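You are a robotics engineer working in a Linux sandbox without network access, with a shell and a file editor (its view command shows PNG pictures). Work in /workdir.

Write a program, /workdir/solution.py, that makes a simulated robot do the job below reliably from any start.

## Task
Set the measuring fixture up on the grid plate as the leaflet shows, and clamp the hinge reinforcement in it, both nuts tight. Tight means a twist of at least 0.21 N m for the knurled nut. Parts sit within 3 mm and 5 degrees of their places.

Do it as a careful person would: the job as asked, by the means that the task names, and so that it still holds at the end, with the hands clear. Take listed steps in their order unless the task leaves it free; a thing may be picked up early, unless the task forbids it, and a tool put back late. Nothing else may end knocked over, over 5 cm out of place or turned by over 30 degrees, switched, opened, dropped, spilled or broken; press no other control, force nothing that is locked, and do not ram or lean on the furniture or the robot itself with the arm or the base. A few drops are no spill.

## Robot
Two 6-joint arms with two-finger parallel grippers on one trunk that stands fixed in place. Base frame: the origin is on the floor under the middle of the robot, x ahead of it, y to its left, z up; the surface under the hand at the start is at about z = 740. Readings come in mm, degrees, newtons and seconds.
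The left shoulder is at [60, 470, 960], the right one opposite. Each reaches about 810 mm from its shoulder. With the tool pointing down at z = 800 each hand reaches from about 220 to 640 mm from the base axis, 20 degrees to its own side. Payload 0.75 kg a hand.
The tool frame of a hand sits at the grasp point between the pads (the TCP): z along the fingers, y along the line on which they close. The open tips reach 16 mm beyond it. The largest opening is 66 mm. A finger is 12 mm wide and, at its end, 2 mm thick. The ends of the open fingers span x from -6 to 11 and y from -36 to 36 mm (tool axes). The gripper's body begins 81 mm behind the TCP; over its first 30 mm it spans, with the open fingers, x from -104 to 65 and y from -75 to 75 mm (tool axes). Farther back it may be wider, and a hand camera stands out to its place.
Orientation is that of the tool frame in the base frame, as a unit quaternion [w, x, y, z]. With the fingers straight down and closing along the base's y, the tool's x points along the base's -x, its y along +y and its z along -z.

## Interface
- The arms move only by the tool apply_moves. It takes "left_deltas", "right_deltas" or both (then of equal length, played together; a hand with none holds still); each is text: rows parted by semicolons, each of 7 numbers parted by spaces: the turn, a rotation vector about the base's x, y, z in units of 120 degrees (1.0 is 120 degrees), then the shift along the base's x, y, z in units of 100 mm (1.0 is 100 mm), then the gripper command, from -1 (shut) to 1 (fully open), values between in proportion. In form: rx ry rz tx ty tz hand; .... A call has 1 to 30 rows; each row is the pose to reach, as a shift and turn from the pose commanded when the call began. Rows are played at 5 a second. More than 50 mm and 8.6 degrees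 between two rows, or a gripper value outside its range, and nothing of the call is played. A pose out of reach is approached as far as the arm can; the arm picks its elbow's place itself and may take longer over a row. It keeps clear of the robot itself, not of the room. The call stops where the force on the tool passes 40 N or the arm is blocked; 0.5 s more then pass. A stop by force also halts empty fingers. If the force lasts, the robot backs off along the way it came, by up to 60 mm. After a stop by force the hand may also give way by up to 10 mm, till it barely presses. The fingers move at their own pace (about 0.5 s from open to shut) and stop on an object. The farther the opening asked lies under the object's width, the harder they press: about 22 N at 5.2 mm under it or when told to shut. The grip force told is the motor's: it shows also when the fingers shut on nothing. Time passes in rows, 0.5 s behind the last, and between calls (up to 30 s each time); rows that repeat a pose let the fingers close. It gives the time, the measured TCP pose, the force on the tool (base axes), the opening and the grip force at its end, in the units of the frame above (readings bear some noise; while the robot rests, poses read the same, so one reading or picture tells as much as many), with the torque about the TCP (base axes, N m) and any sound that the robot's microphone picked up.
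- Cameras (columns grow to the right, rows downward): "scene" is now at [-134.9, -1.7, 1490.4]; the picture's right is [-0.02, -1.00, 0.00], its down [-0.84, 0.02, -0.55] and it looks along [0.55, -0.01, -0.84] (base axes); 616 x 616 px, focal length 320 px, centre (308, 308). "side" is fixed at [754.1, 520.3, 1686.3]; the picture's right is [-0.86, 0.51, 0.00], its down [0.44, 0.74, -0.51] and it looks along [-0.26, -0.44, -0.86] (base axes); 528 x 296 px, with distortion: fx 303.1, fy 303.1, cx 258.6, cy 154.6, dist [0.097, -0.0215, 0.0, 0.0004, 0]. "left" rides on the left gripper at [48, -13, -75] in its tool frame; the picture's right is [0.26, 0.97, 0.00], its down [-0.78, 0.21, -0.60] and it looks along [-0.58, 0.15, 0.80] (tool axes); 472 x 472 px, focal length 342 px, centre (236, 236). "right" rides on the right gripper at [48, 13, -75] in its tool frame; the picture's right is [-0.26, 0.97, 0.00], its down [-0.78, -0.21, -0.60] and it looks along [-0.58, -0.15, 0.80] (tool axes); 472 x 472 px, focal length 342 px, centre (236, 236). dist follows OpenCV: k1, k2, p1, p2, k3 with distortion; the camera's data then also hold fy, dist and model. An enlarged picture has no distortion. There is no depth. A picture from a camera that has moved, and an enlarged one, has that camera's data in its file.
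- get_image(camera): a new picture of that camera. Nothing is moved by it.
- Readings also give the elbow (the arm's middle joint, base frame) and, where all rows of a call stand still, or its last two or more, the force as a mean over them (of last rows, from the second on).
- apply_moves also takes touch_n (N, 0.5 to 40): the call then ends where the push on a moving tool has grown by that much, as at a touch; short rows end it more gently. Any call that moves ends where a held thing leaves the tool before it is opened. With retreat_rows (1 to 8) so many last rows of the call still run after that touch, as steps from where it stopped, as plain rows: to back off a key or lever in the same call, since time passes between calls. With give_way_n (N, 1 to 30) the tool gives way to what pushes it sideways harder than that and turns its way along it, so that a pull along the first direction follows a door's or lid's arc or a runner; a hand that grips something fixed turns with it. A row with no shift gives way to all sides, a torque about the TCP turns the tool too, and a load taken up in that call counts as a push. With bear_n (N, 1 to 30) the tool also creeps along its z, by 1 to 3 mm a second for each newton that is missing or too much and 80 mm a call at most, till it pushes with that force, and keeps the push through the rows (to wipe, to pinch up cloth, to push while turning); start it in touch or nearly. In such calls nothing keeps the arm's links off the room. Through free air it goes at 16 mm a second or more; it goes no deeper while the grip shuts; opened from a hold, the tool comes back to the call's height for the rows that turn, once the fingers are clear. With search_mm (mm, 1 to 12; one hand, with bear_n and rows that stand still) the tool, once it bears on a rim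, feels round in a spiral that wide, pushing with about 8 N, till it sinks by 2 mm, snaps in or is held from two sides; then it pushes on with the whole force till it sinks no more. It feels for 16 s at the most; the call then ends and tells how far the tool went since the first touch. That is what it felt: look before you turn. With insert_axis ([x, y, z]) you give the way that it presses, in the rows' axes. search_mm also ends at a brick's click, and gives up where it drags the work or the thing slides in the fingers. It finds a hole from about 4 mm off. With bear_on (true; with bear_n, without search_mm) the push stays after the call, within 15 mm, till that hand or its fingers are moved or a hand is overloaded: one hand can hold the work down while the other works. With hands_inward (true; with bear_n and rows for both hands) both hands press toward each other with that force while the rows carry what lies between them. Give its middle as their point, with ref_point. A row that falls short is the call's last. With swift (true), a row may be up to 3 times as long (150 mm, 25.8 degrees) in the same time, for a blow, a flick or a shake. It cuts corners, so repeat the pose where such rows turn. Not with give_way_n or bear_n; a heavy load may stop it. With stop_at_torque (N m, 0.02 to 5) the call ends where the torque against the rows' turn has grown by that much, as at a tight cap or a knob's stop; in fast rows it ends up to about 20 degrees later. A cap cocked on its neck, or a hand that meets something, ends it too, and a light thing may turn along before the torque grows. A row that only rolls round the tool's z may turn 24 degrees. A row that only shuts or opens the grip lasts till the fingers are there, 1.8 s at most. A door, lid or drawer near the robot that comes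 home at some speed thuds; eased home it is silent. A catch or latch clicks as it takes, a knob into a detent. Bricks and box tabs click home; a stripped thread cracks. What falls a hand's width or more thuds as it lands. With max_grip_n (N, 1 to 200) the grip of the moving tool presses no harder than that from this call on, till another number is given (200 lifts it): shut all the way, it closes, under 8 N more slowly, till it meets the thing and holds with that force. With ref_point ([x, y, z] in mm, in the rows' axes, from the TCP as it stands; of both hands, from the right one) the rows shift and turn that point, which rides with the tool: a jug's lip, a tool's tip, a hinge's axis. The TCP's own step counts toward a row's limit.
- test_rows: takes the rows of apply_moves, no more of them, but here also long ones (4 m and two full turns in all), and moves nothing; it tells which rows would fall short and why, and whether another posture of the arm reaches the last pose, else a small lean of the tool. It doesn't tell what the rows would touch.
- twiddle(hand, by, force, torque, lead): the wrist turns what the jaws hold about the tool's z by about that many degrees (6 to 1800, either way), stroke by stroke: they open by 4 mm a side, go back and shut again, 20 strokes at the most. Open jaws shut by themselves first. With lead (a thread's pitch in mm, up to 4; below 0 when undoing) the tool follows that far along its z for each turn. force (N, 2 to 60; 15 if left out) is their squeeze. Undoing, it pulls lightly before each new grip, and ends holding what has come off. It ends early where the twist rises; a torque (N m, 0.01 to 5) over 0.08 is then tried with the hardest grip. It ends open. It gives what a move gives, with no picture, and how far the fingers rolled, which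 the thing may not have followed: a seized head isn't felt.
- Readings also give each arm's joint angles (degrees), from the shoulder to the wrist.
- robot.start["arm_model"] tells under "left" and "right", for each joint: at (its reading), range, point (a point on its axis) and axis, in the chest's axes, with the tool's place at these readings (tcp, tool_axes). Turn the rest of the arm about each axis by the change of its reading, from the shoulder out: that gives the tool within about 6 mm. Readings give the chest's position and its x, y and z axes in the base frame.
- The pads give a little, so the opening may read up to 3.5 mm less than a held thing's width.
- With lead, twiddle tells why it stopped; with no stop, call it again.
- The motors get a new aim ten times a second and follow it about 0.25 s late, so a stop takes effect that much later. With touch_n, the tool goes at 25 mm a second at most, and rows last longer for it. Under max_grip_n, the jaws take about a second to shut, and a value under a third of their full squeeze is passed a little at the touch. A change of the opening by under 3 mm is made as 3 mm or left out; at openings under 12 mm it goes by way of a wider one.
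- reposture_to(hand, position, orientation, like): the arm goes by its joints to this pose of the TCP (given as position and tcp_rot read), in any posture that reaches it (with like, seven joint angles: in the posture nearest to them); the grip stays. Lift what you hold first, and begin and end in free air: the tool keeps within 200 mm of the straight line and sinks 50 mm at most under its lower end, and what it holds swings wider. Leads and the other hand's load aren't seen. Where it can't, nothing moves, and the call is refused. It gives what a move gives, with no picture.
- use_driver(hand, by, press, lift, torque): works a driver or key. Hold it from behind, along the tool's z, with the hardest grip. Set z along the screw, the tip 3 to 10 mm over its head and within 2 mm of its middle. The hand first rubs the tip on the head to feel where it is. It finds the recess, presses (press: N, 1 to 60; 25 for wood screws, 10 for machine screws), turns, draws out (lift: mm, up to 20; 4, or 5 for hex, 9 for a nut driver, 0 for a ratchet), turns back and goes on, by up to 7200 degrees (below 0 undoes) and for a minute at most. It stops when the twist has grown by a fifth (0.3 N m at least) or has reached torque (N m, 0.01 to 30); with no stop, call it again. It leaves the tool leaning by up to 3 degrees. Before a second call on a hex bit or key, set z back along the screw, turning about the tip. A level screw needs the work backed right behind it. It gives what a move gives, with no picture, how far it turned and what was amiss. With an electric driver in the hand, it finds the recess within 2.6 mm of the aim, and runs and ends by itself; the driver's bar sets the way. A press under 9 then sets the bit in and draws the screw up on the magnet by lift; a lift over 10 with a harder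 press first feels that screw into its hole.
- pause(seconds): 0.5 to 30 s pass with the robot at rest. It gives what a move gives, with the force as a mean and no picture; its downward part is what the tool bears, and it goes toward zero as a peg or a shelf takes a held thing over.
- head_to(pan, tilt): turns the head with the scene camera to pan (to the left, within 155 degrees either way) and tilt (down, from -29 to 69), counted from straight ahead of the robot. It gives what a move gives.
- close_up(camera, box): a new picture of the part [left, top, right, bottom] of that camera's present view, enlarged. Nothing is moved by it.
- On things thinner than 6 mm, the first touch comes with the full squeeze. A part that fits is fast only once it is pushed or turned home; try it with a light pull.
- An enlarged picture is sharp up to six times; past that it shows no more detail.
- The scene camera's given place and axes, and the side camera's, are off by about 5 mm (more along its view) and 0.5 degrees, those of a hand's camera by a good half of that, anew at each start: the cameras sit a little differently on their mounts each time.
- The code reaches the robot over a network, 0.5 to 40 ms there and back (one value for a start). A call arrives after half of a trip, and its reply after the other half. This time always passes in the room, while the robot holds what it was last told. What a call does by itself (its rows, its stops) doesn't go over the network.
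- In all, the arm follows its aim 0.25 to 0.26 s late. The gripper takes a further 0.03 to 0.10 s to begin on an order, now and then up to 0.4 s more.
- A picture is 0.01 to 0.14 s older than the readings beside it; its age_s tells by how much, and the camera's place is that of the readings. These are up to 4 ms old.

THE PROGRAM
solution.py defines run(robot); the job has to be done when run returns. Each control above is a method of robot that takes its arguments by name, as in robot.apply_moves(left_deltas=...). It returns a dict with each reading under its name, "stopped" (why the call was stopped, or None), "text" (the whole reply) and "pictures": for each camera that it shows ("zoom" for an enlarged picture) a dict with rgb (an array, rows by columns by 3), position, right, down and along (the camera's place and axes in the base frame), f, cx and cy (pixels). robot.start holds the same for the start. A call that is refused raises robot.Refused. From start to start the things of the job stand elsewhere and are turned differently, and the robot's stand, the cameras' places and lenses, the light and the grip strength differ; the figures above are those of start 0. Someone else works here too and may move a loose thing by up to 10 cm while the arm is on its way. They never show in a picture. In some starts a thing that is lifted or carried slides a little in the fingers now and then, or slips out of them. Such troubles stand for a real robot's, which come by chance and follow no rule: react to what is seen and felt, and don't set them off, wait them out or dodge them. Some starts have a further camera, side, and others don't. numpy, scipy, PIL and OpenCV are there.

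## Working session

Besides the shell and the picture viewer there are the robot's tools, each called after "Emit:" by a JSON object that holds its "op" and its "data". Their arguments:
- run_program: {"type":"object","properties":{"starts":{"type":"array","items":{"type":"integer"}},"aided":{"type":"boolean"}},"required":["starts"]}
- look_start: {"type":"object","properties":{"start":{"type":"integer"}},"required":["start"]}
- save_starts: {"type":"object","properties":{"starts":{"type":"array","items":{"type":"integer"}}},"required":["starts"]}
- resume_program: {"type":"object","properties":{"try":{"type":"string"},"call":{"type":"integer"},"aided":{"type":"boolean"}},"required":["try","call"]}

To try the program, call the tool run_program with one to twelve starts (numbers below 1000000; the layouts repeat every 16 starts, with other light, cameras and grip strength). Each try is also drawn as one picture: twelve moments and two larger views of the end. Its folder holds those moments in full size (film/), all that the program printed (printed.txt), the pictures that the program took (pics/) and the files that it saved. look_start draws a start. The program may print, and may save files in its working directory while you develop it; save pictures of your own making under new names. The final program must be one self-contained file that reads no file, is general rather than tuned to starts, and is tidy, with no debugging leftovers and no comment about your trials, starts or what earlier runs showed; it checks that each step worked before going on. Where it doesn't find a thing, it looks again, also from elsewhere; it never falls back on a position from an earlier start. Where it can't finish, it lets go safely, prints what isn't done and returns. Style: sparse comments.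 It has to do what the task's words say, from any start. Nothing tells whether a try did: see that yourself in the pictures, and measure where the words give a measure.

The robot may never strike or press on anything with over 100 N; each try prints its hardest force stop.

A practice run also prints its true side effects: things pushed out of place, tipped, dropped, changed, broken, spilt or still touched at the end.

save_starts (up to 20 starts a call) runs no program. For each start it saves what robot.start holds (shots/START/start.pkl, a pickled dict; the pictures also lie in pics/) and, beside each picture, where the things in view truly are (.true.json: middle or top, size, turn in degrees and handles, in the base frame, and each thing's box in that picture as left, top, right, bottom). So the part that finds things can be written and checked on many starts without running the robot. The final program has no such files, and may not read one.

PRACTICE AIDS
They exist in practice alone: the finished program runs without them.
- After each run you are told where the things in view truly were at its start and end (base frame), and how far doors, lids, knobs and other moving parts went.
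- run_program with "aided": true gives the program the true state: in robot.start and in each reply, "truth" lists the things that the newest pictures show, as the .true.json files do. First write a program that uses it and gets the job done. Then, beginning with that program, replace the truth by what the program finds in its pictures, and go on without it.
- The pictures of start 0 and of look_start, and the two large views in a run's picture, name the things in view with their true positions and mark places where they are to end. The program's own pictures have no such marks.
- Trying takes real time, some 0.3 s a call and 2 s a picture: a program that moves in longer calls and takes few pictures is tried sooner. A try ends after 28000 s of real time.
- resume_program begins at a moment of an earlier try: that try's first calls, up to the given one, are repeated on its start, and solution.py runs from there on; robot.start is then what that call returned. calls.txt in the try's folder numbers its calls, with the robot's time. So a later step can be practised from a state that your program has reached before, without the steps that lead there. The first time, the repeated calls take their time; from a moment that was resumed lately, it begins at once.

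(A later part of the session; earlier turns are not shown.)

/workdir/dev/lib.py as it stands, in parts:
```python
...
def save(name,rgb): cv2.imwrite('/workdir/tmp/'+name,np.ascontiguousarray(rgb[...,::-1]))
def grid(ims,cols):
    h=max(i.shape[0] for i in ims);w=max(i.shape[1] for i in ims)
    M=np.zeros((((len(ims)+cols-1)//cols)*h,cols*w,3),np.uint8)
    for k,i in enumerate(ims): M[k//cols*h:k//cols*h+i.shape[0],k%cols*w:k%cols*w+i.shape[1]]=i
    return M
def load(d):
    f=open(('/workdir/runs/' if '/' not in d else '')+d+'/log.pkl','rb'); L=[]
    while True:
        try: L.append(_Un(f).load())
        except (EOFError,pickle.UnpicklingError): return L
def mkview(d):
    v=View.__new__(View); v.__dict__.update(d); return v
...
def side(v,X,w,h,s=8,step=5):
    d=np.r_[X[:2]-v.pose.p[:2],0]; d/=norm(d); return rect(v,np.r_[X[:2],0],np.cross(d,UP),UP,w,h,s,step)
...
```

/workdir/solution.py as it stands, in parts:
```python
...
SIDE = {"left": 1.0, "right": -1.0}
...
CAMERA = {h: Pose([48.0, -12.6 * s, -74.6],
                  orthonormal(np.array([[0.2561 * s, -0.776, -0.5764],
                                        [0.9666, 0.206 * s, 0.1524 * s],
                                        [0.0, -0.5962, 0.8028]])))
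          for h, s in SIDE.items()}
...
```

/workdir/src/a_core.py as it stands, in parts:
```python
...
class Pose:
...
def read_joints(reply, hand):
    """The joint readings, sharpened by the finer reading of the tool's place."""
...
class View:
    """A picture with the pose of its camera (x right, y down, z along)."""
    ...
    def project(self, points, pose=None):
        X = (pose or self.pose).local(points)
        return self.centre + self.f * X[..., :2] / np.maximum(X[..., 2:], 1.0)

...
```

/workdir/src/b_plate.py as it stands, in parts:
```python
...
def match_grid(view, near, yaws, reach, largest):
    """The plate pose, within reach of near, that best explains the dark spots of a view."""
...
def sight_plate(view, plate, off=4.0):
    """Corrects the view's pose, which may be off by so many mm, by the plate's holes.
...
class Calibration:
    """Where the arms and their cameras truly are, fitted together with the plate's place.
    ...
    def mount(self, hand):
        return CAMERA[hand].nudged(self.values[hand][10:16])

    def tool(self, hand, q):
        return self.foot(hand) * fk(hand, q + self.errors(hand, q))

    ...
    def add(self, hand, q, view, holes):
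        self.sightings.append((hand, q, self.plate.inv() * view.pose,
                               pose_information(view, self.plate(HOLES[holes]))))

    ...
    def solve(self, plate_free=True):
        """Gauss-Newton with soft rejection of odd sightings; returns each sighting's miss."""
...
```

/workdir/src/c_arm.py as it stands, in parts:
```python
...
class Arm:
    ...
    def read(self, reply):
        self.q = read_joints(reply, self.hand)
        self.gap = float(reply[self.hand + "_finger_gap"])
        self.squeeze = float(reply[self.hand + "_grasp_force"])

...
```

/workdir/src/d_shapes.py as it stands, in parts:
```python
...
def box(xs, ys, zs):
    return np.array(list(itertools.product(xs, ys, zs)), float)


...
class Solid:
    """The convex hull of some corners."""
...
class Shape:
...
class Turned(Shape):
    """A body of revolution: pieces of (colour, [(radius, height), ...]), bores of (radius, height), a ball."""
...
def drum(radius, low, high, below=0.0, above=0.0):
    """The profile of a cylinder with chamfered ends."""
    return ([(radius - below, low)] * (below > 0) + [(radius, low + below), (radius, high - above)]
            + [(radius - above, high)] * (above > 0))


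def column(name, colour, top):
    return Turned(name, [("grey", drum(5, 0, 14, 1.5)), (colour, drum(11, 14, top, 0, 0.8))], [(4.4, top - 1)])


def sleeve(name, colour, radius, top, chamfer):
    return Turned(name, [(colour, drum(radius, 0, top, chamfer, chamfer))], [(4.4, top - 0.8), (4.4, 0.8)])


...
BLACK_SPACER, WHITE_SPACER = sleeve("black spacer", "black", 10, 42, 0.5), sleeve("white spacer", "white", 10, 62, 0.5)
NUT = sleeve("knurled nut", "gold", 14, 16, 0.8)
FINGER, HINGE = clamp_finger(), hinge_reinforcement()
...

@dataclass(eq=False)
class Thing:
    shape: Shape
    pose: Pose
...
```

View /workdir/tmp/a.png

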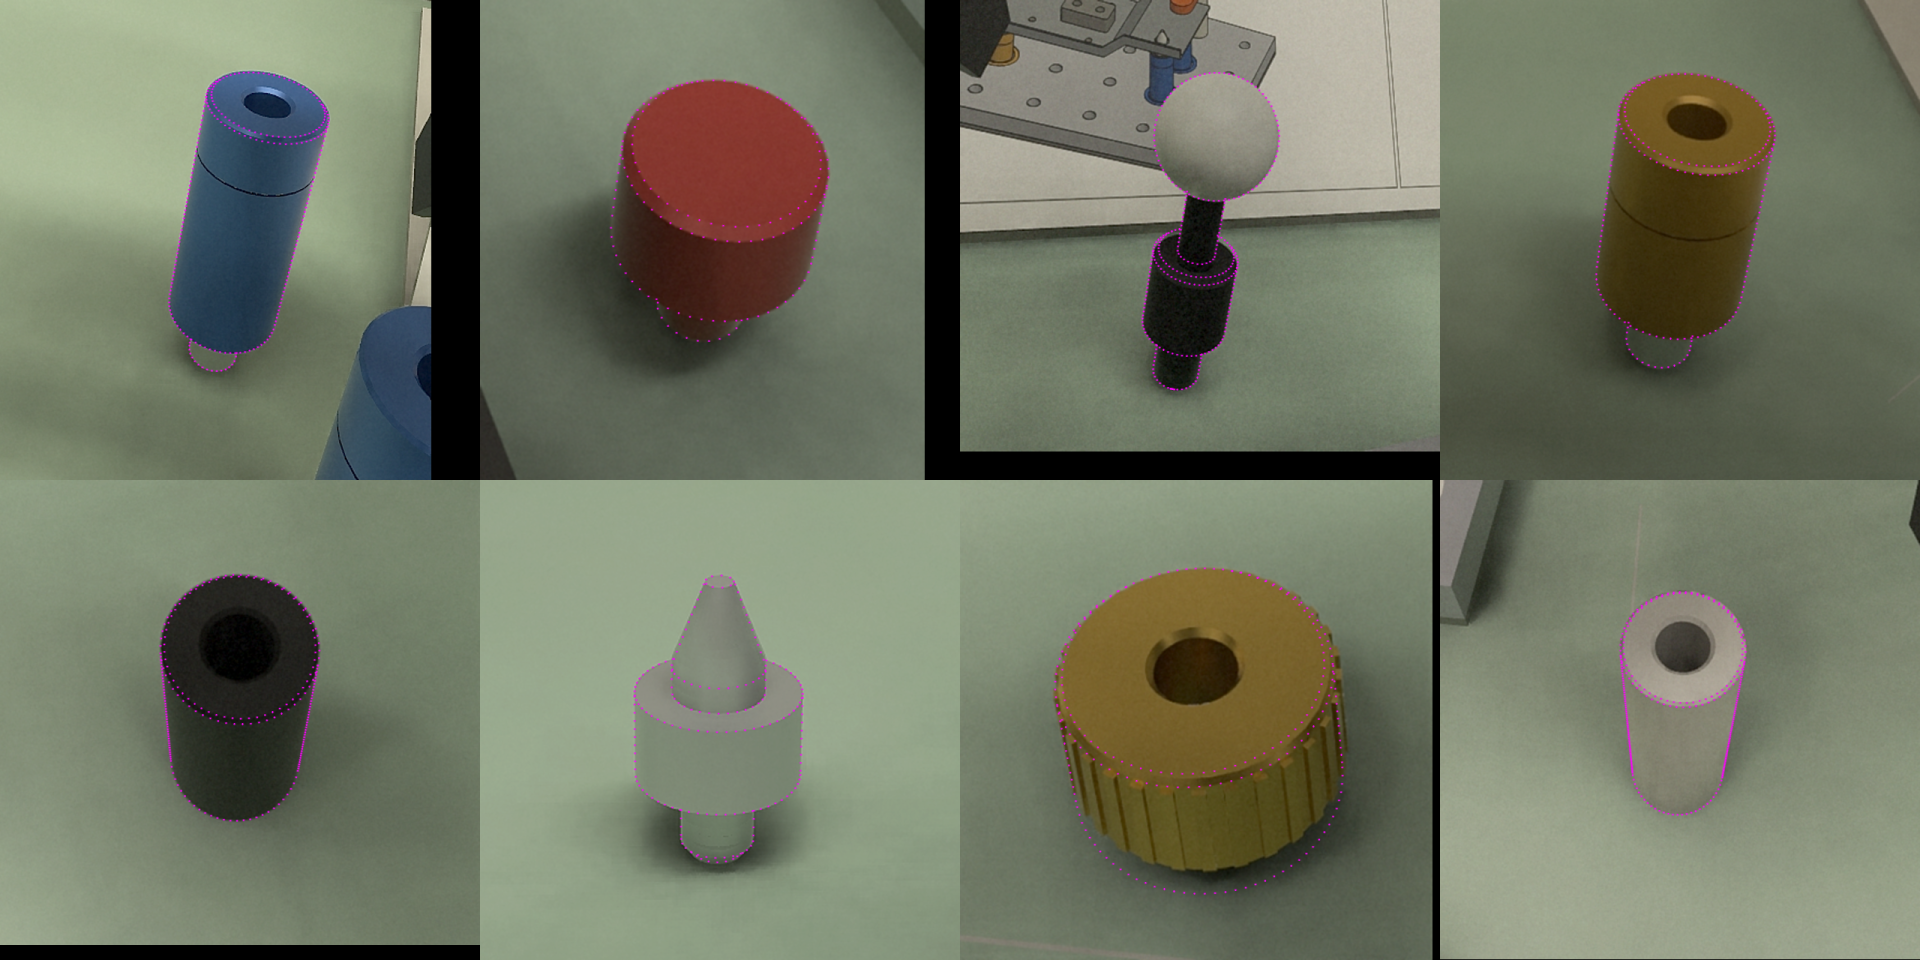

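```bash
cd /workdir/dev; cat > cal5.py <<'E'
from lib import *
L=pickle.load(open('/workdir/runs/005_start0/log.pkl','rb'))
z=View([r['pictures']['zoom'] for n,k,r,t,c in L if n=='close_up'][0])
pl,s=match_grid(z,np.array([530,0,760.]),np.arange(-12,13,1),300,31)
cal=Calibration(pl)
for n,k,r,t,c in L:
    if n=='apply_moves': last=r
    if n=='get_image':
        h=k['camera']; v=View(r['pictures'][h]); q=read_joints(last,h); v.pose=cal.tool(h,q)*cal.mount(h)
        g=sight_plate(v,cal.plate,70)
        if g is None or g.sum()<9: continue
        cal.add(h,q,v,g); cal.solve()
V=[]
for n,k,r,t,c in L:
    if n=='view':
        v=View(r['pictures']['zoom']); v.pose=cal.tool(k[0],read_joints(c,k[0]))*cal.mount(k[0]); v.name=k[1]; v.X=np.array(k[2],float); v.tools={h:cal.tool(h,read_joints(c,h)) for h in SIDE}; v.gap=c['left_finger_gap']; V.append(v)
if __name__=='__main__':
    print(cal.solve().round(1),[(i,v.name) for i,v in enumerate(V)])
    C=pickle.load(open('/workdir/tmp/chips.pkl','rb')); ims=[]
    for d,p in C['knurled nut']+C['reference sphere'][2:3]:
        d['pose']=Pose(*d['pose']); ims.append(side(mkview(d),p,(-18,18),(730,766) if len(ims)<4 else (735,785),10,2))
    save('a.png',grid(ims,5))
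E
python3 cal5.py
```

```text
[2.1 0.9 1.2 0.7 1.9 1.2 0.6 0.9 1.3] [(0, 'gold'), (1, 'blue'), (2, 'pad'), (3, 'sphere'), (4, 'studL'), (5, 'hole'), (6, 'rack'), (7, 'rack2'), (8, 'black'), (9, 'white'), (10, 'nut'), (11, 'finger'), (12, 'studR'), (13, 'hinge'), (14, 'hinge'), (15, 'hinge'), (16, 'hinge'), (17, 'hinge'), (18, 'hinge'), (19, 'g1'), (20, 'g1'), (21, 'g2'), (22, 'g2'), (23, 'g3'), (24, 'g3'), (25, 'g4'), (26, 'g4'), (27, 'g5'), (28, 'g5'), (29, 'g6'), (30, 'g6')]
```

View /workdir/tmp/a.png

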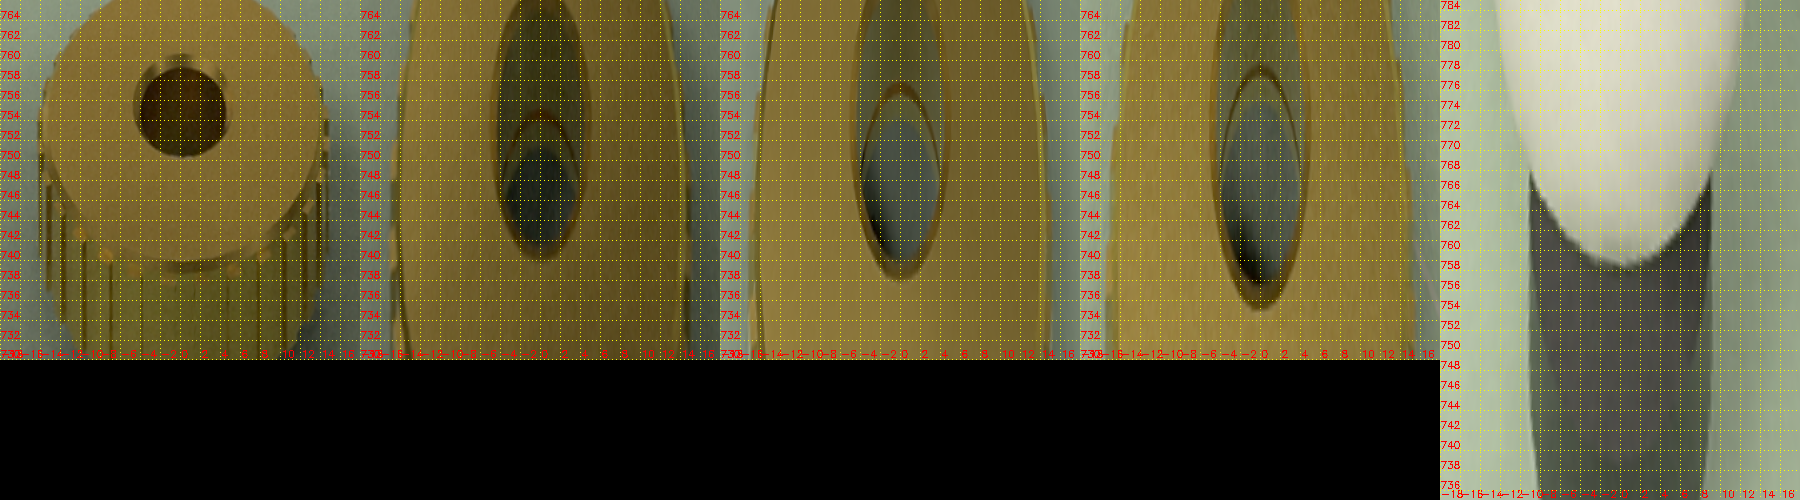

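```bash
cd /workdir; python3 - <<'E'
s=open('src/d_shapes.py').read()
s=s.replace('[(4.4, top - 1)])','[(4.8, top)])').replace('[(4.4, top - 0.8), (4.4, 0.8)])','[(4.8, top), (4.8, 0)])')
s=s.replace('NUT = sleeve("knurled nut", "gold", 14, 16, 0.8)','NUT = Turned("knurled nut", [("gold", drum(9, 0, 4)), ("gold", drum(13.8, 4, 16, 0, 1))], [(4.8, 16), (4.8, 0)])')
s=s.replace('''

@dataclass(eq=False)''','''JAW = Shape("jaw", [Solid(np.vstack([box((x0, x1), (0, thick), (z,)) for z, x0, x1, thick in (
    (16, -2, 7, 2.5), (-10, -11, 14, 12), (-52, -27, 27, 22), (-72, -22, 22, 22))]))], step=1.7)
PALM = {hand: Shape("palm", [Solid(box((-23, 23), (-75, 75), (-97, -72))), Solid(box((-42, 18), (-38, 38), (-140, -97))),
                             Solid(box((-112, -42), (-24, 24), (-140, -92))),
                             Solid(CAMERA[hand](box((-11, 11), (-11, 11), (-22, 0)))),
                             Solid(box((-24, 24), (-24, 24), (-230, -140)))], step=3.6) for hand in SIDE}


@dataclass(eq=False)''')
s+='''

def jaws(tool, gap):
    mirror = np.diag([1.0, -1, 1])
    return [Thing(JAW, tool * Pose([0, gap / 2, 0])), Thing(JAW, tool * Pose([0, -gap / 2, 0], mirror))]
'''
open('src/d_shapes.py','w').write(s)
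E
cd dev; cat > g1.py <<'E'
from cal5 import *
ims=[]
def wire(v,things,k=1.3):
    im=cv2.resize((255*(v.rgb/255.)**.5).astype(np.uint8),None,fx=k,fy=k,interpolation=cv2.INTER_CUBIC)
    for t in things:
        for so in t.shape.solids:
            uv=((v.project(t.pose(so.corners))+.5)*k-.5); cv2.polylines(im,[np.round(cv2.convexHull(uv.astype(np.float32))*8).astype(np.int32)],True,(255,0,0),1,cv2.LINE_AA,3)
    return np.ascontiguousarray(im[::-1,::-1])
if __name__=='__main__':
    for i in (19,21,23,27,20,24):
        v=V[i]; T=v.tools['left']; ims.append(wire(v,jaws(T,v.gap)+[Thing(PALM['left'],T)]))
    save('a.png',grid(ims,3)); print(len(JAW.skin),len(PALM['left'].skin))
E
python3 g1.py
```

```text
406 805
```

View /workdir/tmp/a.png

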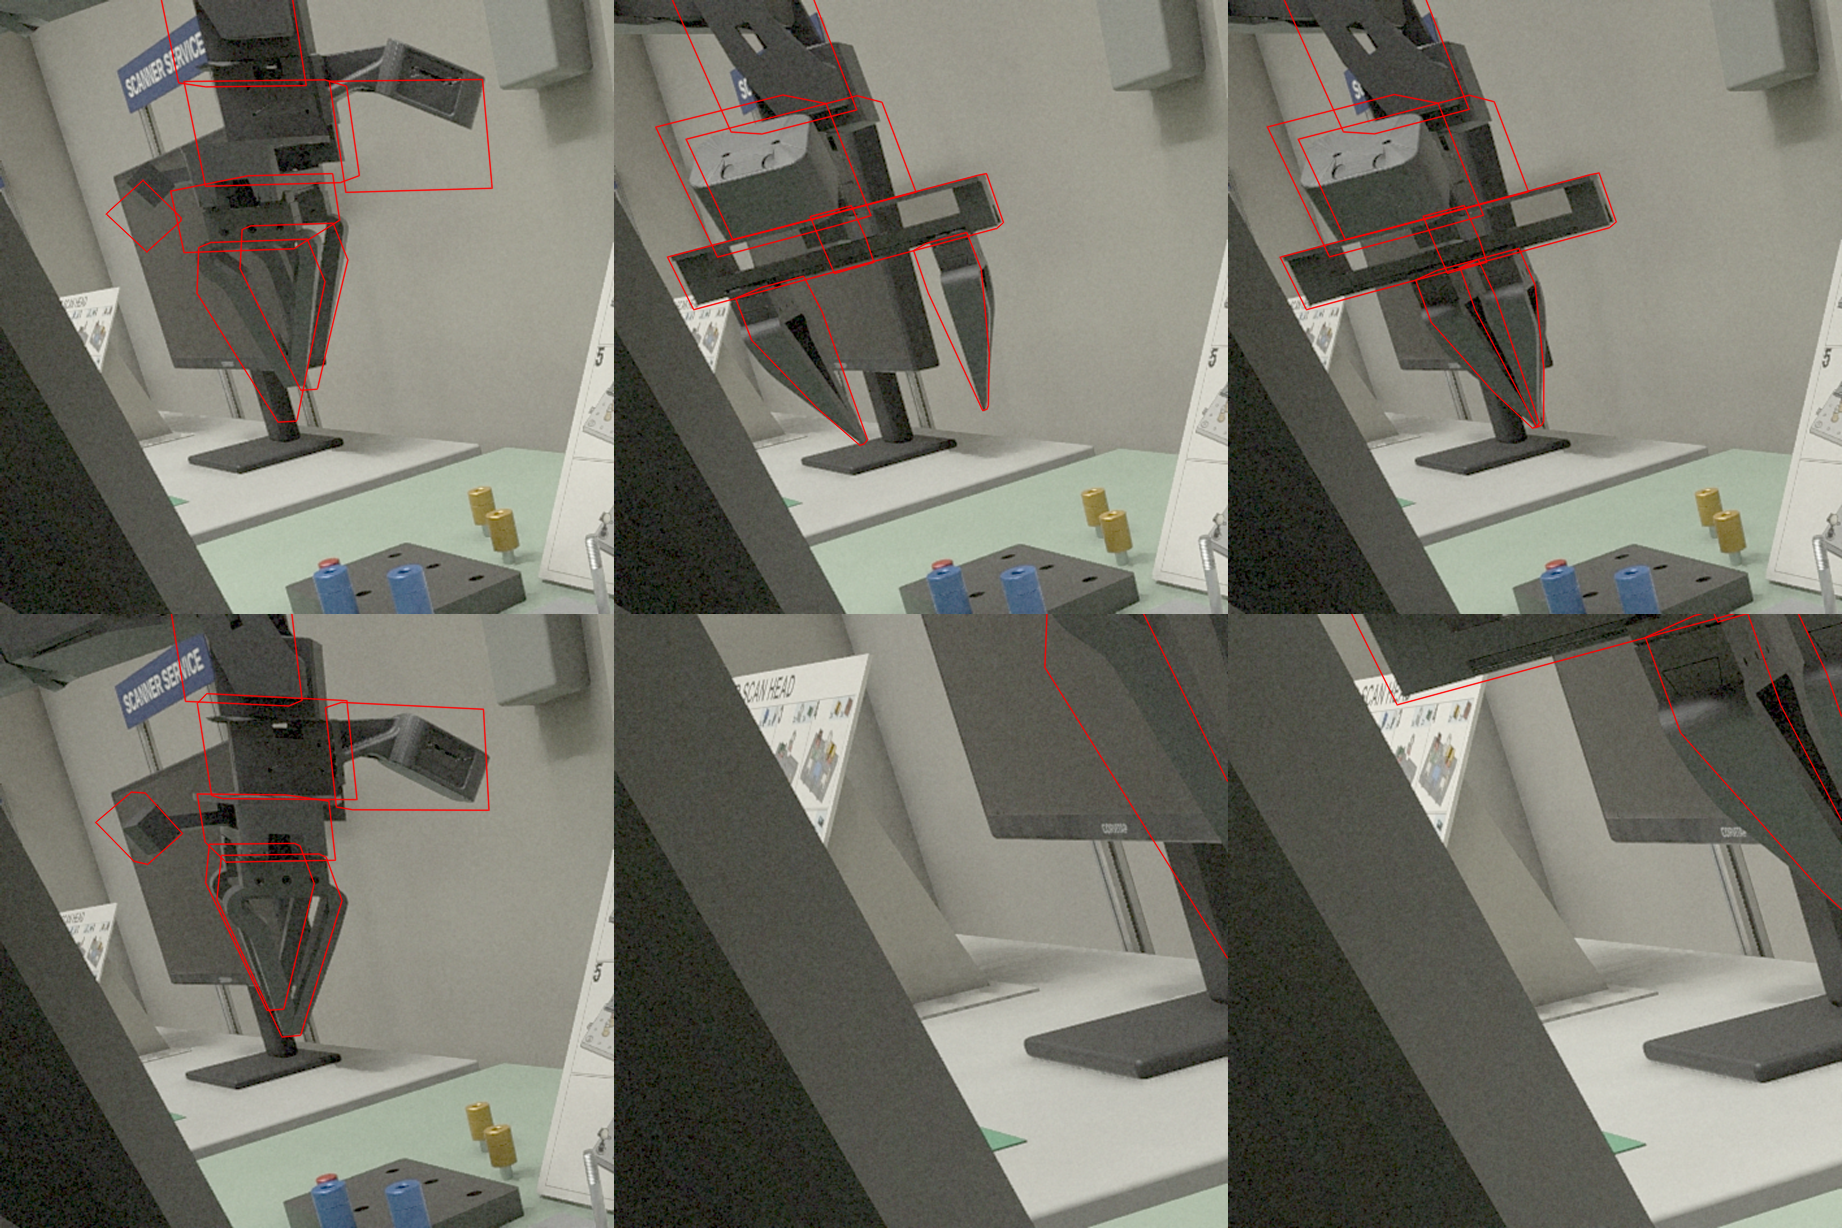

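```bash
cd /workdir; ls -la . src dev tmp | head -120; wc -l src/*.py
```

```text
.:
total 72
drwxr-xr-x  9 agent agent  4096 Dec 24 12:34 .
drwxr-xr-x 22 root  root   4096 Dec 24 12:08 ..
drwxr-xr-x  2 agent agent  4096 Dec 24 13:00 dev
drwxr-xr-x  2 agent agent  4096 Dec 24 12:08 pics
drwxr-xr-x 22 agent agent  4096 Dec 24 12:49 runs
drwxr-xr-x 18 agent agent  4096 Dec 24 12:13 shots
-rw-r--r--  1 agent agent 30071 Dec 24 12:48 solution.py
drwxr-xr-x  2 agent agent  4096 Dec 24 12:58 src
drwxr-xr-x  3 agent agent  4096 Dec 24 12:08 start0
drwxr-xr-x  2 agent agent  4096 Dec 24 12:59 tmp
-rw-r--r--  1 agent agent   544 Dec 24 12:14 tools_m.py

dev:
total 136
drwxr-xr-x 2 agent agent 4096 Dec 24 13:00 .
drwxr-xr-x 9 agent agent 4096 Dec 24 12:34 ..
-rw-r--r-- 1 agent agent 4620 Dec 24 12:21 an1.py
-rw-r--r-- 1 agent agent 1683 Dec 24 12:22 an2.py
-rw-r--r-- 1 agent agent 1591 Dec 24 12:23 an3.py
-rw-r--r-- 1 agent agent 1404 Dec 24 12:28 an4.py
-rw-r--r-- 1 agent agent  418 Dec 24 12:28 an5.py
-rw-r--r-- 1 agent agent 2495 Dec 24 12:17 base0.py
-rw-r--r-- 1 agent agent  345 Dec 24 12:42 build.py
-rw-r--r-- 1 agent agent 1182 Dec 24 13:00 cal5.py
-rw-r--r-- 1 agent agent 1303 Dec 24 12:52 cal7.py
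-rw-r--r-- 1 agent agent 2732 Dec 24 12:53 cal8.py
-rw-r--r-- 1 agent agent 1177 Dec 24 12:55 cal9.py
-rw-r--r-- 1 agent agent  980 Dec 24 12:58 f1.py
-rw-r--r-- 1 agent agent 1181 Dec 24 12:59 f2.py
-rw-r--r-- 1 agent agent  661 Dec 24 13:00 g1.py
-rw-r--r-- 1 agent agent 3326 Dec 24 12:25 kin0.py
-rw-r--r-- 1 agent agent 3256 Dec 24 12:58 lib.py
-rw-r--r-- 1 agent agent  258 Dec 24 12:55 m4.py
-rw-r--r-- 1 agent agent  316 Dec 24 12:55 m5.py
-rw-r--r-- 1 agent agent 1590 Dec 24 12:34 meas1.py
-rw-r--r-- 1 agent agent  547 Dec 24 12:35 meas2.py
-rw-r--r-- 1 agent agent  270 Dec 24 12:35 meas3.py
-rw-r--r-- 1 agent agent  958 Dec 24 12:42 rec.py
-rw-r--r-- 1 agent agent  560 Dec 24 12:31 sheet.py
-rw-r--r-- 1 agent agent  314 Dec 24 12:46 v1.py
-rw-r--r-- 1 agent agent  474 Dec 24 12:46 v2.py
-rw-r--r-- 1 agent agent  282 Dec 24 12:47 v3.py
-rw-r--r-- 1 agent agent  725 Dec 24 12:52 v4.py
-rw-r--r-- 1 agent agent  245 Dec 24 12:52 v5.py
-rw-r--r-- 1 agent agent 3786 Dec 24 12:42 x6.py
-rw-r--r-- 1 agent agent 4239 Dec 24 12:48 x7.py

src:
total 56
drwxr-xr-x 2 agent agent  4096 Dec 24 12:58 .
drwxr-xr-x 9 agent agent  4096 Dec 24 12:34 ..
-rw-r--r-- 1 agent agent  7926 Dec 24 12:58 a_core.py
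-rw-r--r-- 1 agent agent  9535 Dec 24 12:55 b_plate.py
-rw-r--r-- 1 agent agent  8166 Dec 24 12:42 c_arm.py
-rw-r--r-- 1 agent agent 10594 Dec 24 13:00 d_shapes.py
-rw-r--r-- 1 agent agent  6024 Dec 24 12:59 e_fit.py

tmp:
total 331032
drwxr-xr-x 2 agent agent      4096 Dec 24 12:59 .
drwxr-xr-x 9 agent agent      4096 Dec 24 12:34 ..
-rw-r--r-- 1 agent agent   3639297 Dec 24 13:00 a.png
-rw-r--r-- 1 agent agent   3619825 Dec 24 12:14 all.png
-rw-r--r-- 1 agent agent   1408964 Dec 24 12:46 b.png
-rw-r--r-- 1 agent agent  21889221 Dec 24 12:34 cal5.pkl
-rw-r--r-- 1 agent agent    156314 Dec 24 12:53 cal7.pkl
-rw-r--r-- 1 agent agent      9139 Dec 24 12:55 cal9.pkl
-rw-r--r-- 1 agent agent 308224752 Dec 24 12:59 chips.pkl
  234 src/a_core.py
  206 src/b_plate.py
  178 src/c_arm.py
  202 src/d_shapes.py
  110 src/e_fit.py
  930 total
```

```bash
cd /workdir; cat src/a_core.py src/b_plate.py
```

```text
"""Sets up the measuring fixture on the grid plate and clamps the hinge reinforcement in it."""
import copy
import itertools
from dataclasses import dataclass

import cv2
import numpy as np
from scipy.optimize import least_squares
from scipy.spatial import ConvexHull
from scipy.spatial.transform import Rotation

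cv2.setNumThreads(1)

# ---------------------------------------------------------------- geometry (mm, degrees)

UP = np.array([0.0, 0.0, 1.0])
DOWN = np.diag([-1.0, 1.0, -1.0])
TABLE = 740.0


def rx(deg):
    c, s = np.cos(np.radians(deg)), np.sin(np.radians(deg))
    return np.array([[1, 0, 0], [0, c, -s], [0, s, c]])


def ry(deg):
    c, s = np.cos(np.radians(deg)), np.sin(np.radians(deg))
    return np.array([[c, 0, s], [0, 1, 0], [-s, 0, c]])


def rz(deg):
    c, s = np.cos(np.radians(deg)), np.sin(np.radians(deg))
    return np.array([[c, -s, 0], [s, c, 0], [0, 0, 1]])


def turn(vector):
    return cv2.Rodrigues(np.radians(np.asarray(vector, float)))[0]


def turn_of(R):
    return Rotation.from_matrix(R).as_rotvec(degrees=True)


def norm(v):
    return np.linalg.norm(v, axis=-1)


def unit(v):
    return v / np.maximum(norm(v), 1e-9)[..., None]


def wrap(deg):
    return (deg + 180) % 360 - 180


def heading(v):
    return np.degrees(np.arctan2(v[1], v[0]))


def between(a, b):
    """The shortest turn that takes direction a to direction b."""
    axis = np.cross(a, b)
    return turn(unit(axis) * np.degrees(np.arctan2(norm(axis), a @ b)))


def orthonormal(M):
    u, _, v = np.linalg.svd(M)
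    return u @ v


class Pose:
    def __init__(self, p=(0, 0, 0), R=None):
        self.p = np.array(p, float)
        self.R = np.eye(3) if R is None else R

    def __mul__(self, other):
        return Pose(self.p + self.R @ other.p, self.R @ other.R)

    def __call__(self, points):
        return np.asarray(points, float) @ self.R.T + self.p

    def inv(self):
        return Pose(-self.R.T @ self.p, self.R.T)

    def local(self, points):
        return (np.asarray(points, float) - self.p) @ self.R

    def shifted(self, by):
        return Pose(self.p + by, self.R)

    def raised(self, by):
        return Pose(self.p + UP * by, self.R)

    def turned(self, R, about):
        return Pose(about + R @ (self.p - about), R @ self.R)

    def nudged(self, v):
        """Moved by a shift v[:3] and a turn v[3:], both in its own axes."""
        return self * Pose(v[:3], turn(v[3:]))

    @property
    def yaw(self):
        return heading(self.R[:, 0])

    @property
    def lean(self):
        return np.degrees(np.arccos(np.clip(self.R[2, 2], -1, 1)))


# ---------------------------------------------------------------- the arms' kinematics

SIDE = {"left": 1.0, "right": -1.0}
SHOULDER = {h: np.array([60.0, 470.0 * s, 960.0]) for h, s in SIDE.items()}
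UPPER_ARM, FOREARM, HAND = np.array([59.55, 0.0, 300.0]), 300.0, 199.74
FLANGE = np.array([[0.0, 0, 1], [0, 1, 0], [-1, 0, 0]])
CAMERA = {h: Pose([48.0, -12.6 * s, -74.6],
                  orthonormal(np.array([[0.2561 * s, -0.776, -0.5764],
                                        [0.9666, 0.206 * s, 0.1524 * s],
                                        [0.0, -0.5962, 0.8028]])))
          for h, s in SIDE.items()}


def chain(hand, q):
    """The tool's pose, and a point on each joint's axis with that axis."""
    s, base = SIDE[hand], SHOULDER[hand]
    R1 = rz(-s * q[0])
    R2 = R1 @ ry(q[1])
    R3 = R2 @ ry(q[2] - 90)
    R4 = R3 @ rx(-s * q[3])
    R5 = R4 @ ry(q[4])
    elbow = base + R2 @ UPPER_ARM
    wrist = elbow + FOREARM * R3[:, 0]
    tool = Pose(wrist + HAND * R5[:, 0], R5 @ rx(-s * q[5]) @ FLANGE)
    axes = np.array([-s * UP, R1[:, 1], R1[:, 1], -s * R3[:, 0], R4[:, 1], -s * R5[:, 0]])
    return tool, np.array([base, base, elbow, elbow, wrist, wrist]), axes


def fk(hand, q):
    return chain(hand, q)[0]


def ik(hand, pose):
    """Joint angles with the elbow up and the wrist bent down, or None out of reach."""
    s = SIDE[hand]
    w = pose.p - HAND * pose.R[:, 2] - SHOULDER[hand]
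    a, offset = norm(UPPER_ARM), np.arctan2(UPPER_ARM[0], UPPER_ARM[2])
    c = (w @ w - a * a - FOREARM ** 2) / (2 * a * FOREARM)
    if abs(c) > 1:
        return None
    bend = np.arccos(c)
    inner = np.arctan2(FOREARM * np.sin(bend), a + FOREARM * c)
    q2, q3 = np.degrees([np.arctan2(np.hypot(w[0], w[1]), w[2]) - inner - offset, bend + offset])
    M = (rz(heading(w)) @ ry(q2 + q3 - 90)).T @ pose.R @ FLANGE.T
    q4, q5, q6 = np.degrees([np.arctan2(M[1, 0], -M[2, 0]), np.arccos(np.clip(M[0, 0], -1, 1)),
                             np.arctan2(M[0, 1], M[0, 2])])
    return np.array([-s * heading(w), q2, q3, -s * q4, q5, -s * q6])


def jacobian(hand, q):
    """Shift (mm) and turn (degrees) of the tool for one degree of each joint."""
    tool, points, axes = chain(hand, q)
    return np.vstack([np.radians(np.cross(axes, tool.p - points)).T, axes.T])


def gravity_torques(hand, q):
    tool, points, axes = chain(hand, q)
    base, elbow, wrist = points[0], points[2], points[4]
    x, z = tool.R[:, 0], tool.R[:, 2]
    centres = np.array([base + 0.73 * (elbow - base), elbow + 0.35 * (wrist - elbow),
                        elbow + 0.84 * (wrist - elbow), wrist + 47 * z,
                        wrist + 95 * z - 34 * x, wrist + 150 * z])
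    masses = np.array([0.79, 0.32, 0.41, 0.115, 0.42, 0.17])
    carried = np.array([1, 2, 3, 4, 5, 5])[None, :] >= np.arange(6)[:, None]
    levers = ((centres[None] - points[:, None]) * (carried * masses)[..., None]).sum(1)
    return (np.cross(levers, -0.00981 * UP) * axes).sum(1)


def read_pose(reply, hand):
    w, x, y, z = reply[hand + "_tcp_rot"]
    return Pose(reply[hand + "_position"], Rotation.from_quat([x, y, z, w]).as_matrix())


def read_joints(reply, hand):
    """The joint readings, sharpened by the finer reading of the tool's place."""
    q = np.delete(np.array(reply[hand + "_joint angles"], float), 2)
    seen, have = read_pose(reply, hand), fk(hand, q)
    miss = np.r_[seen.p - have.p, turn_of(seen.R @ have.R.T)]
    weights = 1 / np.array([0.1, 0.1, 0.1, 0.05, 0.05, 0.05])
    A = np.vstack([jacobian(hand, q) * weights[:, None], np.eye(6) / 0.05])
    return q + np.linalg.lstsq(A, np.r_[miss * weights, np.zeros(6)], rcond=None)[0]


def tool_axes(azimuth, tilt):
    """Fingers down, then tipped by tilt toward the azimuth; they close level."""
    return rz(azimuth) @ ry(-tilt) @ DOWN


def azimuth_from(hand, point):
    return heading(np.asarray(point) - SHOULDER[hand])


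# ---------------------------------------------------------------- pictures

class View:
    """A picture with the pose of its camera (x right, y down, z along)."""

    def __init__(self, picture):
        self.rgb = np.asarray(picture["rgb"])[..., :3]
        self.f = float(picture["f"])
        self.centre = np.array([picture["cx"], picture["cy"]], float) - 0.5
        self.size = np.array(self.rgb.shape[1::-1])
        axes = np.column_stack([picture["right"], picture["down"], picture["along"]])
        self.pose = Pose(picture["position"], orthonormal(axes))

    def project(self, points, pose=None):
        X = (pose or self.pose).local(points)
        return self.centre + self.f * X[..., :2] / np.maximum(X[..., 2:], 1.0)

    def rays(self, uv):
        xy = (np.asarray(uv, float) - self.centre) / self.f
        return np.concatenate([xy, np.ones_like(xy[..., :1])], -1) @ self.pose.R.T

    def on_level(self, uv, z):
        d = self.rays(uv)
        return self.pose.p + d * ((z - self.pose.p[2]) / np.minimum(d[..., 2], -1e-6))[..., None]

    def inside(self, uv, margin=0):
        return ((uv >= margin) & (uv <= self.size - 1 - margin)).all(-1)


def sample(image, uv):
    flat = np.asarray(uv, np.float32).reshape(-1, uv.shape[-2], 2)
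    values = cv2.remap(image, flat, None, cv2.INTER_LINEAR, borderMode=cv2.BORDER_REPLICATE)
    return values.reshape(uv.shape[:-1] + image.shape[2:])


# ---------------------------------------------------------------- the plate as a calibration target

PLATE_TOP = 760.0
# In the plate's frame x points away from the robot; GRID[row, column], from the near left hole.
GRID = np.array([[[50.0 * i - 75, 125 - 50.0 * j, 0] for j in range(6)] for i in range(4)])
HOLES = GRID.reshape(-1, 3)
RINGS = {"gold": GRID[1:3, 1], "blue": GRID[1:3, 4], "white": GRID[0, [0, 5]]}


def dark_spots(view, largest):
    grey = cv2.GaussianBlur(view.rgb.max(2).astype(np.float32), (0, 0), 0.7)
    ground = cv2.morphologyEx(grey, cv2.MORPH_CLOSE, np.ones((largest, largest), np.uint8))
    _, _, stats, centres = cv2.connectedComponentsWithStats((grey < 0.7 * ground).astype(np.uint8))
    w, h, area = stats[:, 2], stats[:, 3], stats[:, 4]
    keep = (area > 6) & (area > 0.55 * w * h) & (np.maximum(w, h) <= largest)
    return centres[keep]


def measure_holes(view, holes):
    """Centres of the round dark holes that show near these places: (which, pixels)."""
    grey = view.rgb.astype(np.float32).mean(2)
    angles, radii = np.arange(24) * np.pi / 12, np.arange(2.5, 7.6, 0.125)
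    spokes = np.column_stack([np.cos(angles), np.sin(angles), 0 * angles])
    basis = spokes + UP
    centres = np.array(holes, float)
    for _ in range(3):
        uv = view.project(centres[:, None, None] + spokes[:, None] * radii[:, None])
        values = sample(grey, uv)
        rise = cv2.GaussianBlur(np.diff(values).reshape(-1, len(radii) - 1), (13, 1), 2)
        rise = np.maximum(rise, 0).reshape(len(centres), len(angles), -1) ** 3 + 1e-9
        rims = rise @ (radii[1:] - 0.0625) / rise.sum(2)
        fit = rims @ np.linalg.pinv(basis).T
        centres[:, :2] += fit[:, :2]
    good = (view.inside(uv).all((1, 2)) & ((rims - fit @ basis.T).std(1) < 0.25)
            & (abs(fit[:, 2] - 5.1) < 0.7)
            & (values[..., :8].mean((1, 2)) < 0.8 * values[..., -6:].mean((1, 2))))
    return good, view.project(centres)


def resect(view, points, uv, spread=(30, 10)):
    """Sets the view's pose from known points; returns their misses in pixels."""
    start, prior = view.pose, np.repeat(spread, 3)

    def misses(v):
        return np.r_[(view.project(points, start.nudged(v)) - uv).ravel(), 0.1 * v / prior]

    fit = least_squares(misses, np.zeros(6), loss="soft_l1", f_scale=0.3, x_scale=prior, max_nfev=40)
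    view.pose = start.nudged(fit.x)
    return norm(fit.fun[:-6].reshape(-1, 2))


def ring_marks(view, plate):
    """How well the printed gold and blue rings show where this plate pose puts them."""
    angles = np.arange(12) * np.pi / 6
    circle = np.column_stack([np.cos(angles), np.sin(angles), 0 * angles])
    image = np.log(view.rgb.astype(np.float32) + 8)
    warmth, total = image[..., 0] - image[..., 2], 0.0
    for name, sign in (("gold", 1), ("blue", -1)):
        on, off = (view.project(plate(RINGS[name][:, None] + r * circle)) for r in (13.8, 19))
        step = sign * (sample(warmth, on) - sample(warmth, off)) * view.inside(off)
        total += np.clip(np.median(step, axis=1) / 0.3, -1, 1).sum()
    return total


def match_grid(view, near, yaws, reach, largest):
    """The plate pose, within reach of near, that best explains the dark spots of a view."""
    spots = view.on_level(dark_spots(view, largest), PLATE_TOP)
    spots = spots[norm(spots - near) < reach + 160]
    if len(spots) < 6:
        return None, 0
    found = []
    for yaw in yaws:
        grid = HOLES @ rz(yaw).T
        votes = (spots[:, None] - grid).reshape(-1, 3)[:, :2]
        votes = votes[norm(votes - near[:2]) < reach]
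        if len(votes):
            support = np.exp(-((votes[:, None] - votes) ** 2).sum(2) / 49).sum(1)
            found += [(support[k], yaw, votes[k]) for k in np.argsort(-support)[:40]]
    best, best_score, tried = None, 0, []
    for support, yaw, xy in sorted(found, key=lambda item: -item[0]):
        if support > best_score - 8 and all(norm(xy - other) > 20 for other in tried):
            tried.append(xy)
            plate = Pose([*xy, PLATE_TOP], rz(yaw))
            score = support + 2 * ring_marks(view, plate)
            if score > best_score:
                best, best_score = plate, score
    return best, best_score


def sight_plate(view, plate, off=4.0):
    """Corrects the view's pose, which may be off by so many mm, by the plate's holes.

    Returns the holes used, or None."""
    before, holes = view.pose, plate(HOLES)
    largest = int(np.clip(16 * view.f / norm(holes - view.pose.p).min(), 15, 71)) | 1
    spots = dark_spots(view, largest)
    if len(spots) < 6:
        return None

    def gaps(places):
        return norm(places[:, None] - view.on_level(spots, PLATE_TOP))

    if off > 20:
        seen = match_grid(view, plate.p, plate.yaw + np.arange(-10, 11, 2), off, largest)[0]
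        view.pose = plate * (seen or plate).inv() * view.pose
    for gate in (20, 12, 7, 3) if off > 4 else (4,):
        near = gaps(holes).min(1) < gate
        if near.sum() >= 5:
            resect(view, holes[near], spots[gaps(holes).argmin(1)[near]], (10, 3))
    if off > 20:
        slips = [plate * Pose([x, y, 0]) for x in (0, -50, 50) for y in (0, -50, 50)]
        seen = max(slips, key=lambda slip: (gaps(slip(HOLES)).min(1) < 3).sum() + 2 * ring_marks(view, slip))
        view.pose = plate * seen.inv() * view.pose
    good, uv = measure_holes(view, holes)
    if good.sum() >= 6:
        good[good] = resect(view, holes[good], uv[good]) < 0.5
    if good.sum() >= 6 and np.linalg.svd(holes[good] - holes[good].mean(0))[1][1] > 35:
        resect(view, holes[good], uv[good])
        return good
    view.pose = before
    return None


def pose_information(view, points):
    """Square root of the information that these points give on a nudge of the view's pose."""
    at = view.project(points)
    J = np.array([(view.project(points, view.pose.nudged(0.01 * e)) - at).ravel() for e in np.eye(6)]).T / 0.01
    covariance = np.linalg.inv(J.T @ J / 0.06 ** 2) + np.diag([0.15] * 3 + [0.03] * 3) ** 2
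    return np.linalg.cholesky(np.linalg.inv(covariance)).T


class Calibration:
    """Where the arms and their cameras truly are, fitted together with the plate's place.

    For each arm: 6 joint zeros, 4 flexes, the camera's mount (6) and the arm's foot (5)."""

    PRIOR = np.r_[0.8, 0.4, 0.4, 2.5, 1.5, 2.0, 0.03, 0.08, 0.25, 0.25,
                  [1.7] * 3, [0.3] * 3, [2.0] * 3, 0.25, 0.25]

    def __init__(self, plate):
        self.plate = plate
        self.values = {h: np.zeros(21) for h in SIDE}
        self.sightings = []

    def errors(self, hand, q):
        v = self.values[hand]
        return v[:6] + np.r_[0, v[6:10], 0] * gravity_torques(hand, q)

    def foot(self, hand):
        v = self.values[hand]
        return Pose(v[16:19]).turned(turn([*v[19:], 0]), SHOULDER[hand])

    def mount(self, hand):
        return CAMERA[hand].nudged(self.values[hand][10:16])

    def tool(self, hand, q):
        return self.foot(hand) * fk(hand, q + self.errors(hand, q))

    def joints(self, hand, pose):
        """The readings at which the tool truly stands at this pose."""
        q = ik(hand, self.foot(hand).inv() * pose)
        return None if q is None else q - self.errors(hand, q - self.values[hand][:6])

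    def add(self, hand, q, view, holes):
        self.sightings.append((hand, q, self.plate.inv() * view.pose,
                               pose_information(view, self.plate(HOLES[holes]))))

    def linearised(self, hand, q, seen, weight):
        """A sighting's miss, and how the arm's values and the plate's place change it."""
        seen, camera = self.plate * seen, self.tool(hand, q) * self.mount(hand)
        _, points, axes = chain(hand, q + self.errors(hand, q))

        def shifts(directions):
            return np.hstack([directions @ seen.R, 0 * directions])

        def turns(directions, about):
            return np.hstack([np.radians(np.cross(directions, camera.p - about)) @ seen.R, directions @ seen.R])

        eye, joints, miss = np.eye(3), turns(axes, points), seen.inv() * camera
        J = np.vstack([joints, (joints * gravity_torques(hand, q)[:, None])[1:5], shifts(camera.R.T),
                       turns(camera.R.T, camera.p), shifts(eye), turns(eye[:2], SHOULDER[hand]),
                       -shifts(eye[:2]), -turns(eye[2:], self.plate.p)])
        return weight @ np.r_[miss.p, turn_of(miss.R)], weight @ J.T

    def solve(self, plate_free=True):
        """Gauss-Newton with soft rejection of odd sightings; returns each sighting's miss."""
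        prior = np.r_[self.PRIOR, self.PRIOR, np.array([30, 30, 3]) if plate_free else np.full(3, 1e-5)]
        for _ in range(5):
            x = np.r_[self.values["left"], self.values["right"], 0, 0, 0]
            H, g, sizes = np.diag(prior ** -2), x / prior ** 2, []
            for sighting in self.sightings:
                own = np.r_[np.arange(21) + (0 if sighting[0] == "left" else 21), 42, 43, 44]
                miss, J = self.linearised(*sighting)
                sizes.append(norm(miss))
                trust = min(1.0, 4 / max(sizes[-1], 1e-6))
                H[np.ix_(own, own)] += trust * J.T @ J
                g[own] += trust * J.T @ miss
            step = np.linalg.solve(H, g)
            x -= step
            self.values = {"left": x[:21], "right": x[21:42]}
            self.plate = Pose(self.plate.p + [x[42], x[43], 0], rz(x[44]) @ self.plate.R)
            if abs(step / prior).max() < 0.02:
                break
        return np.array(sizes)
```

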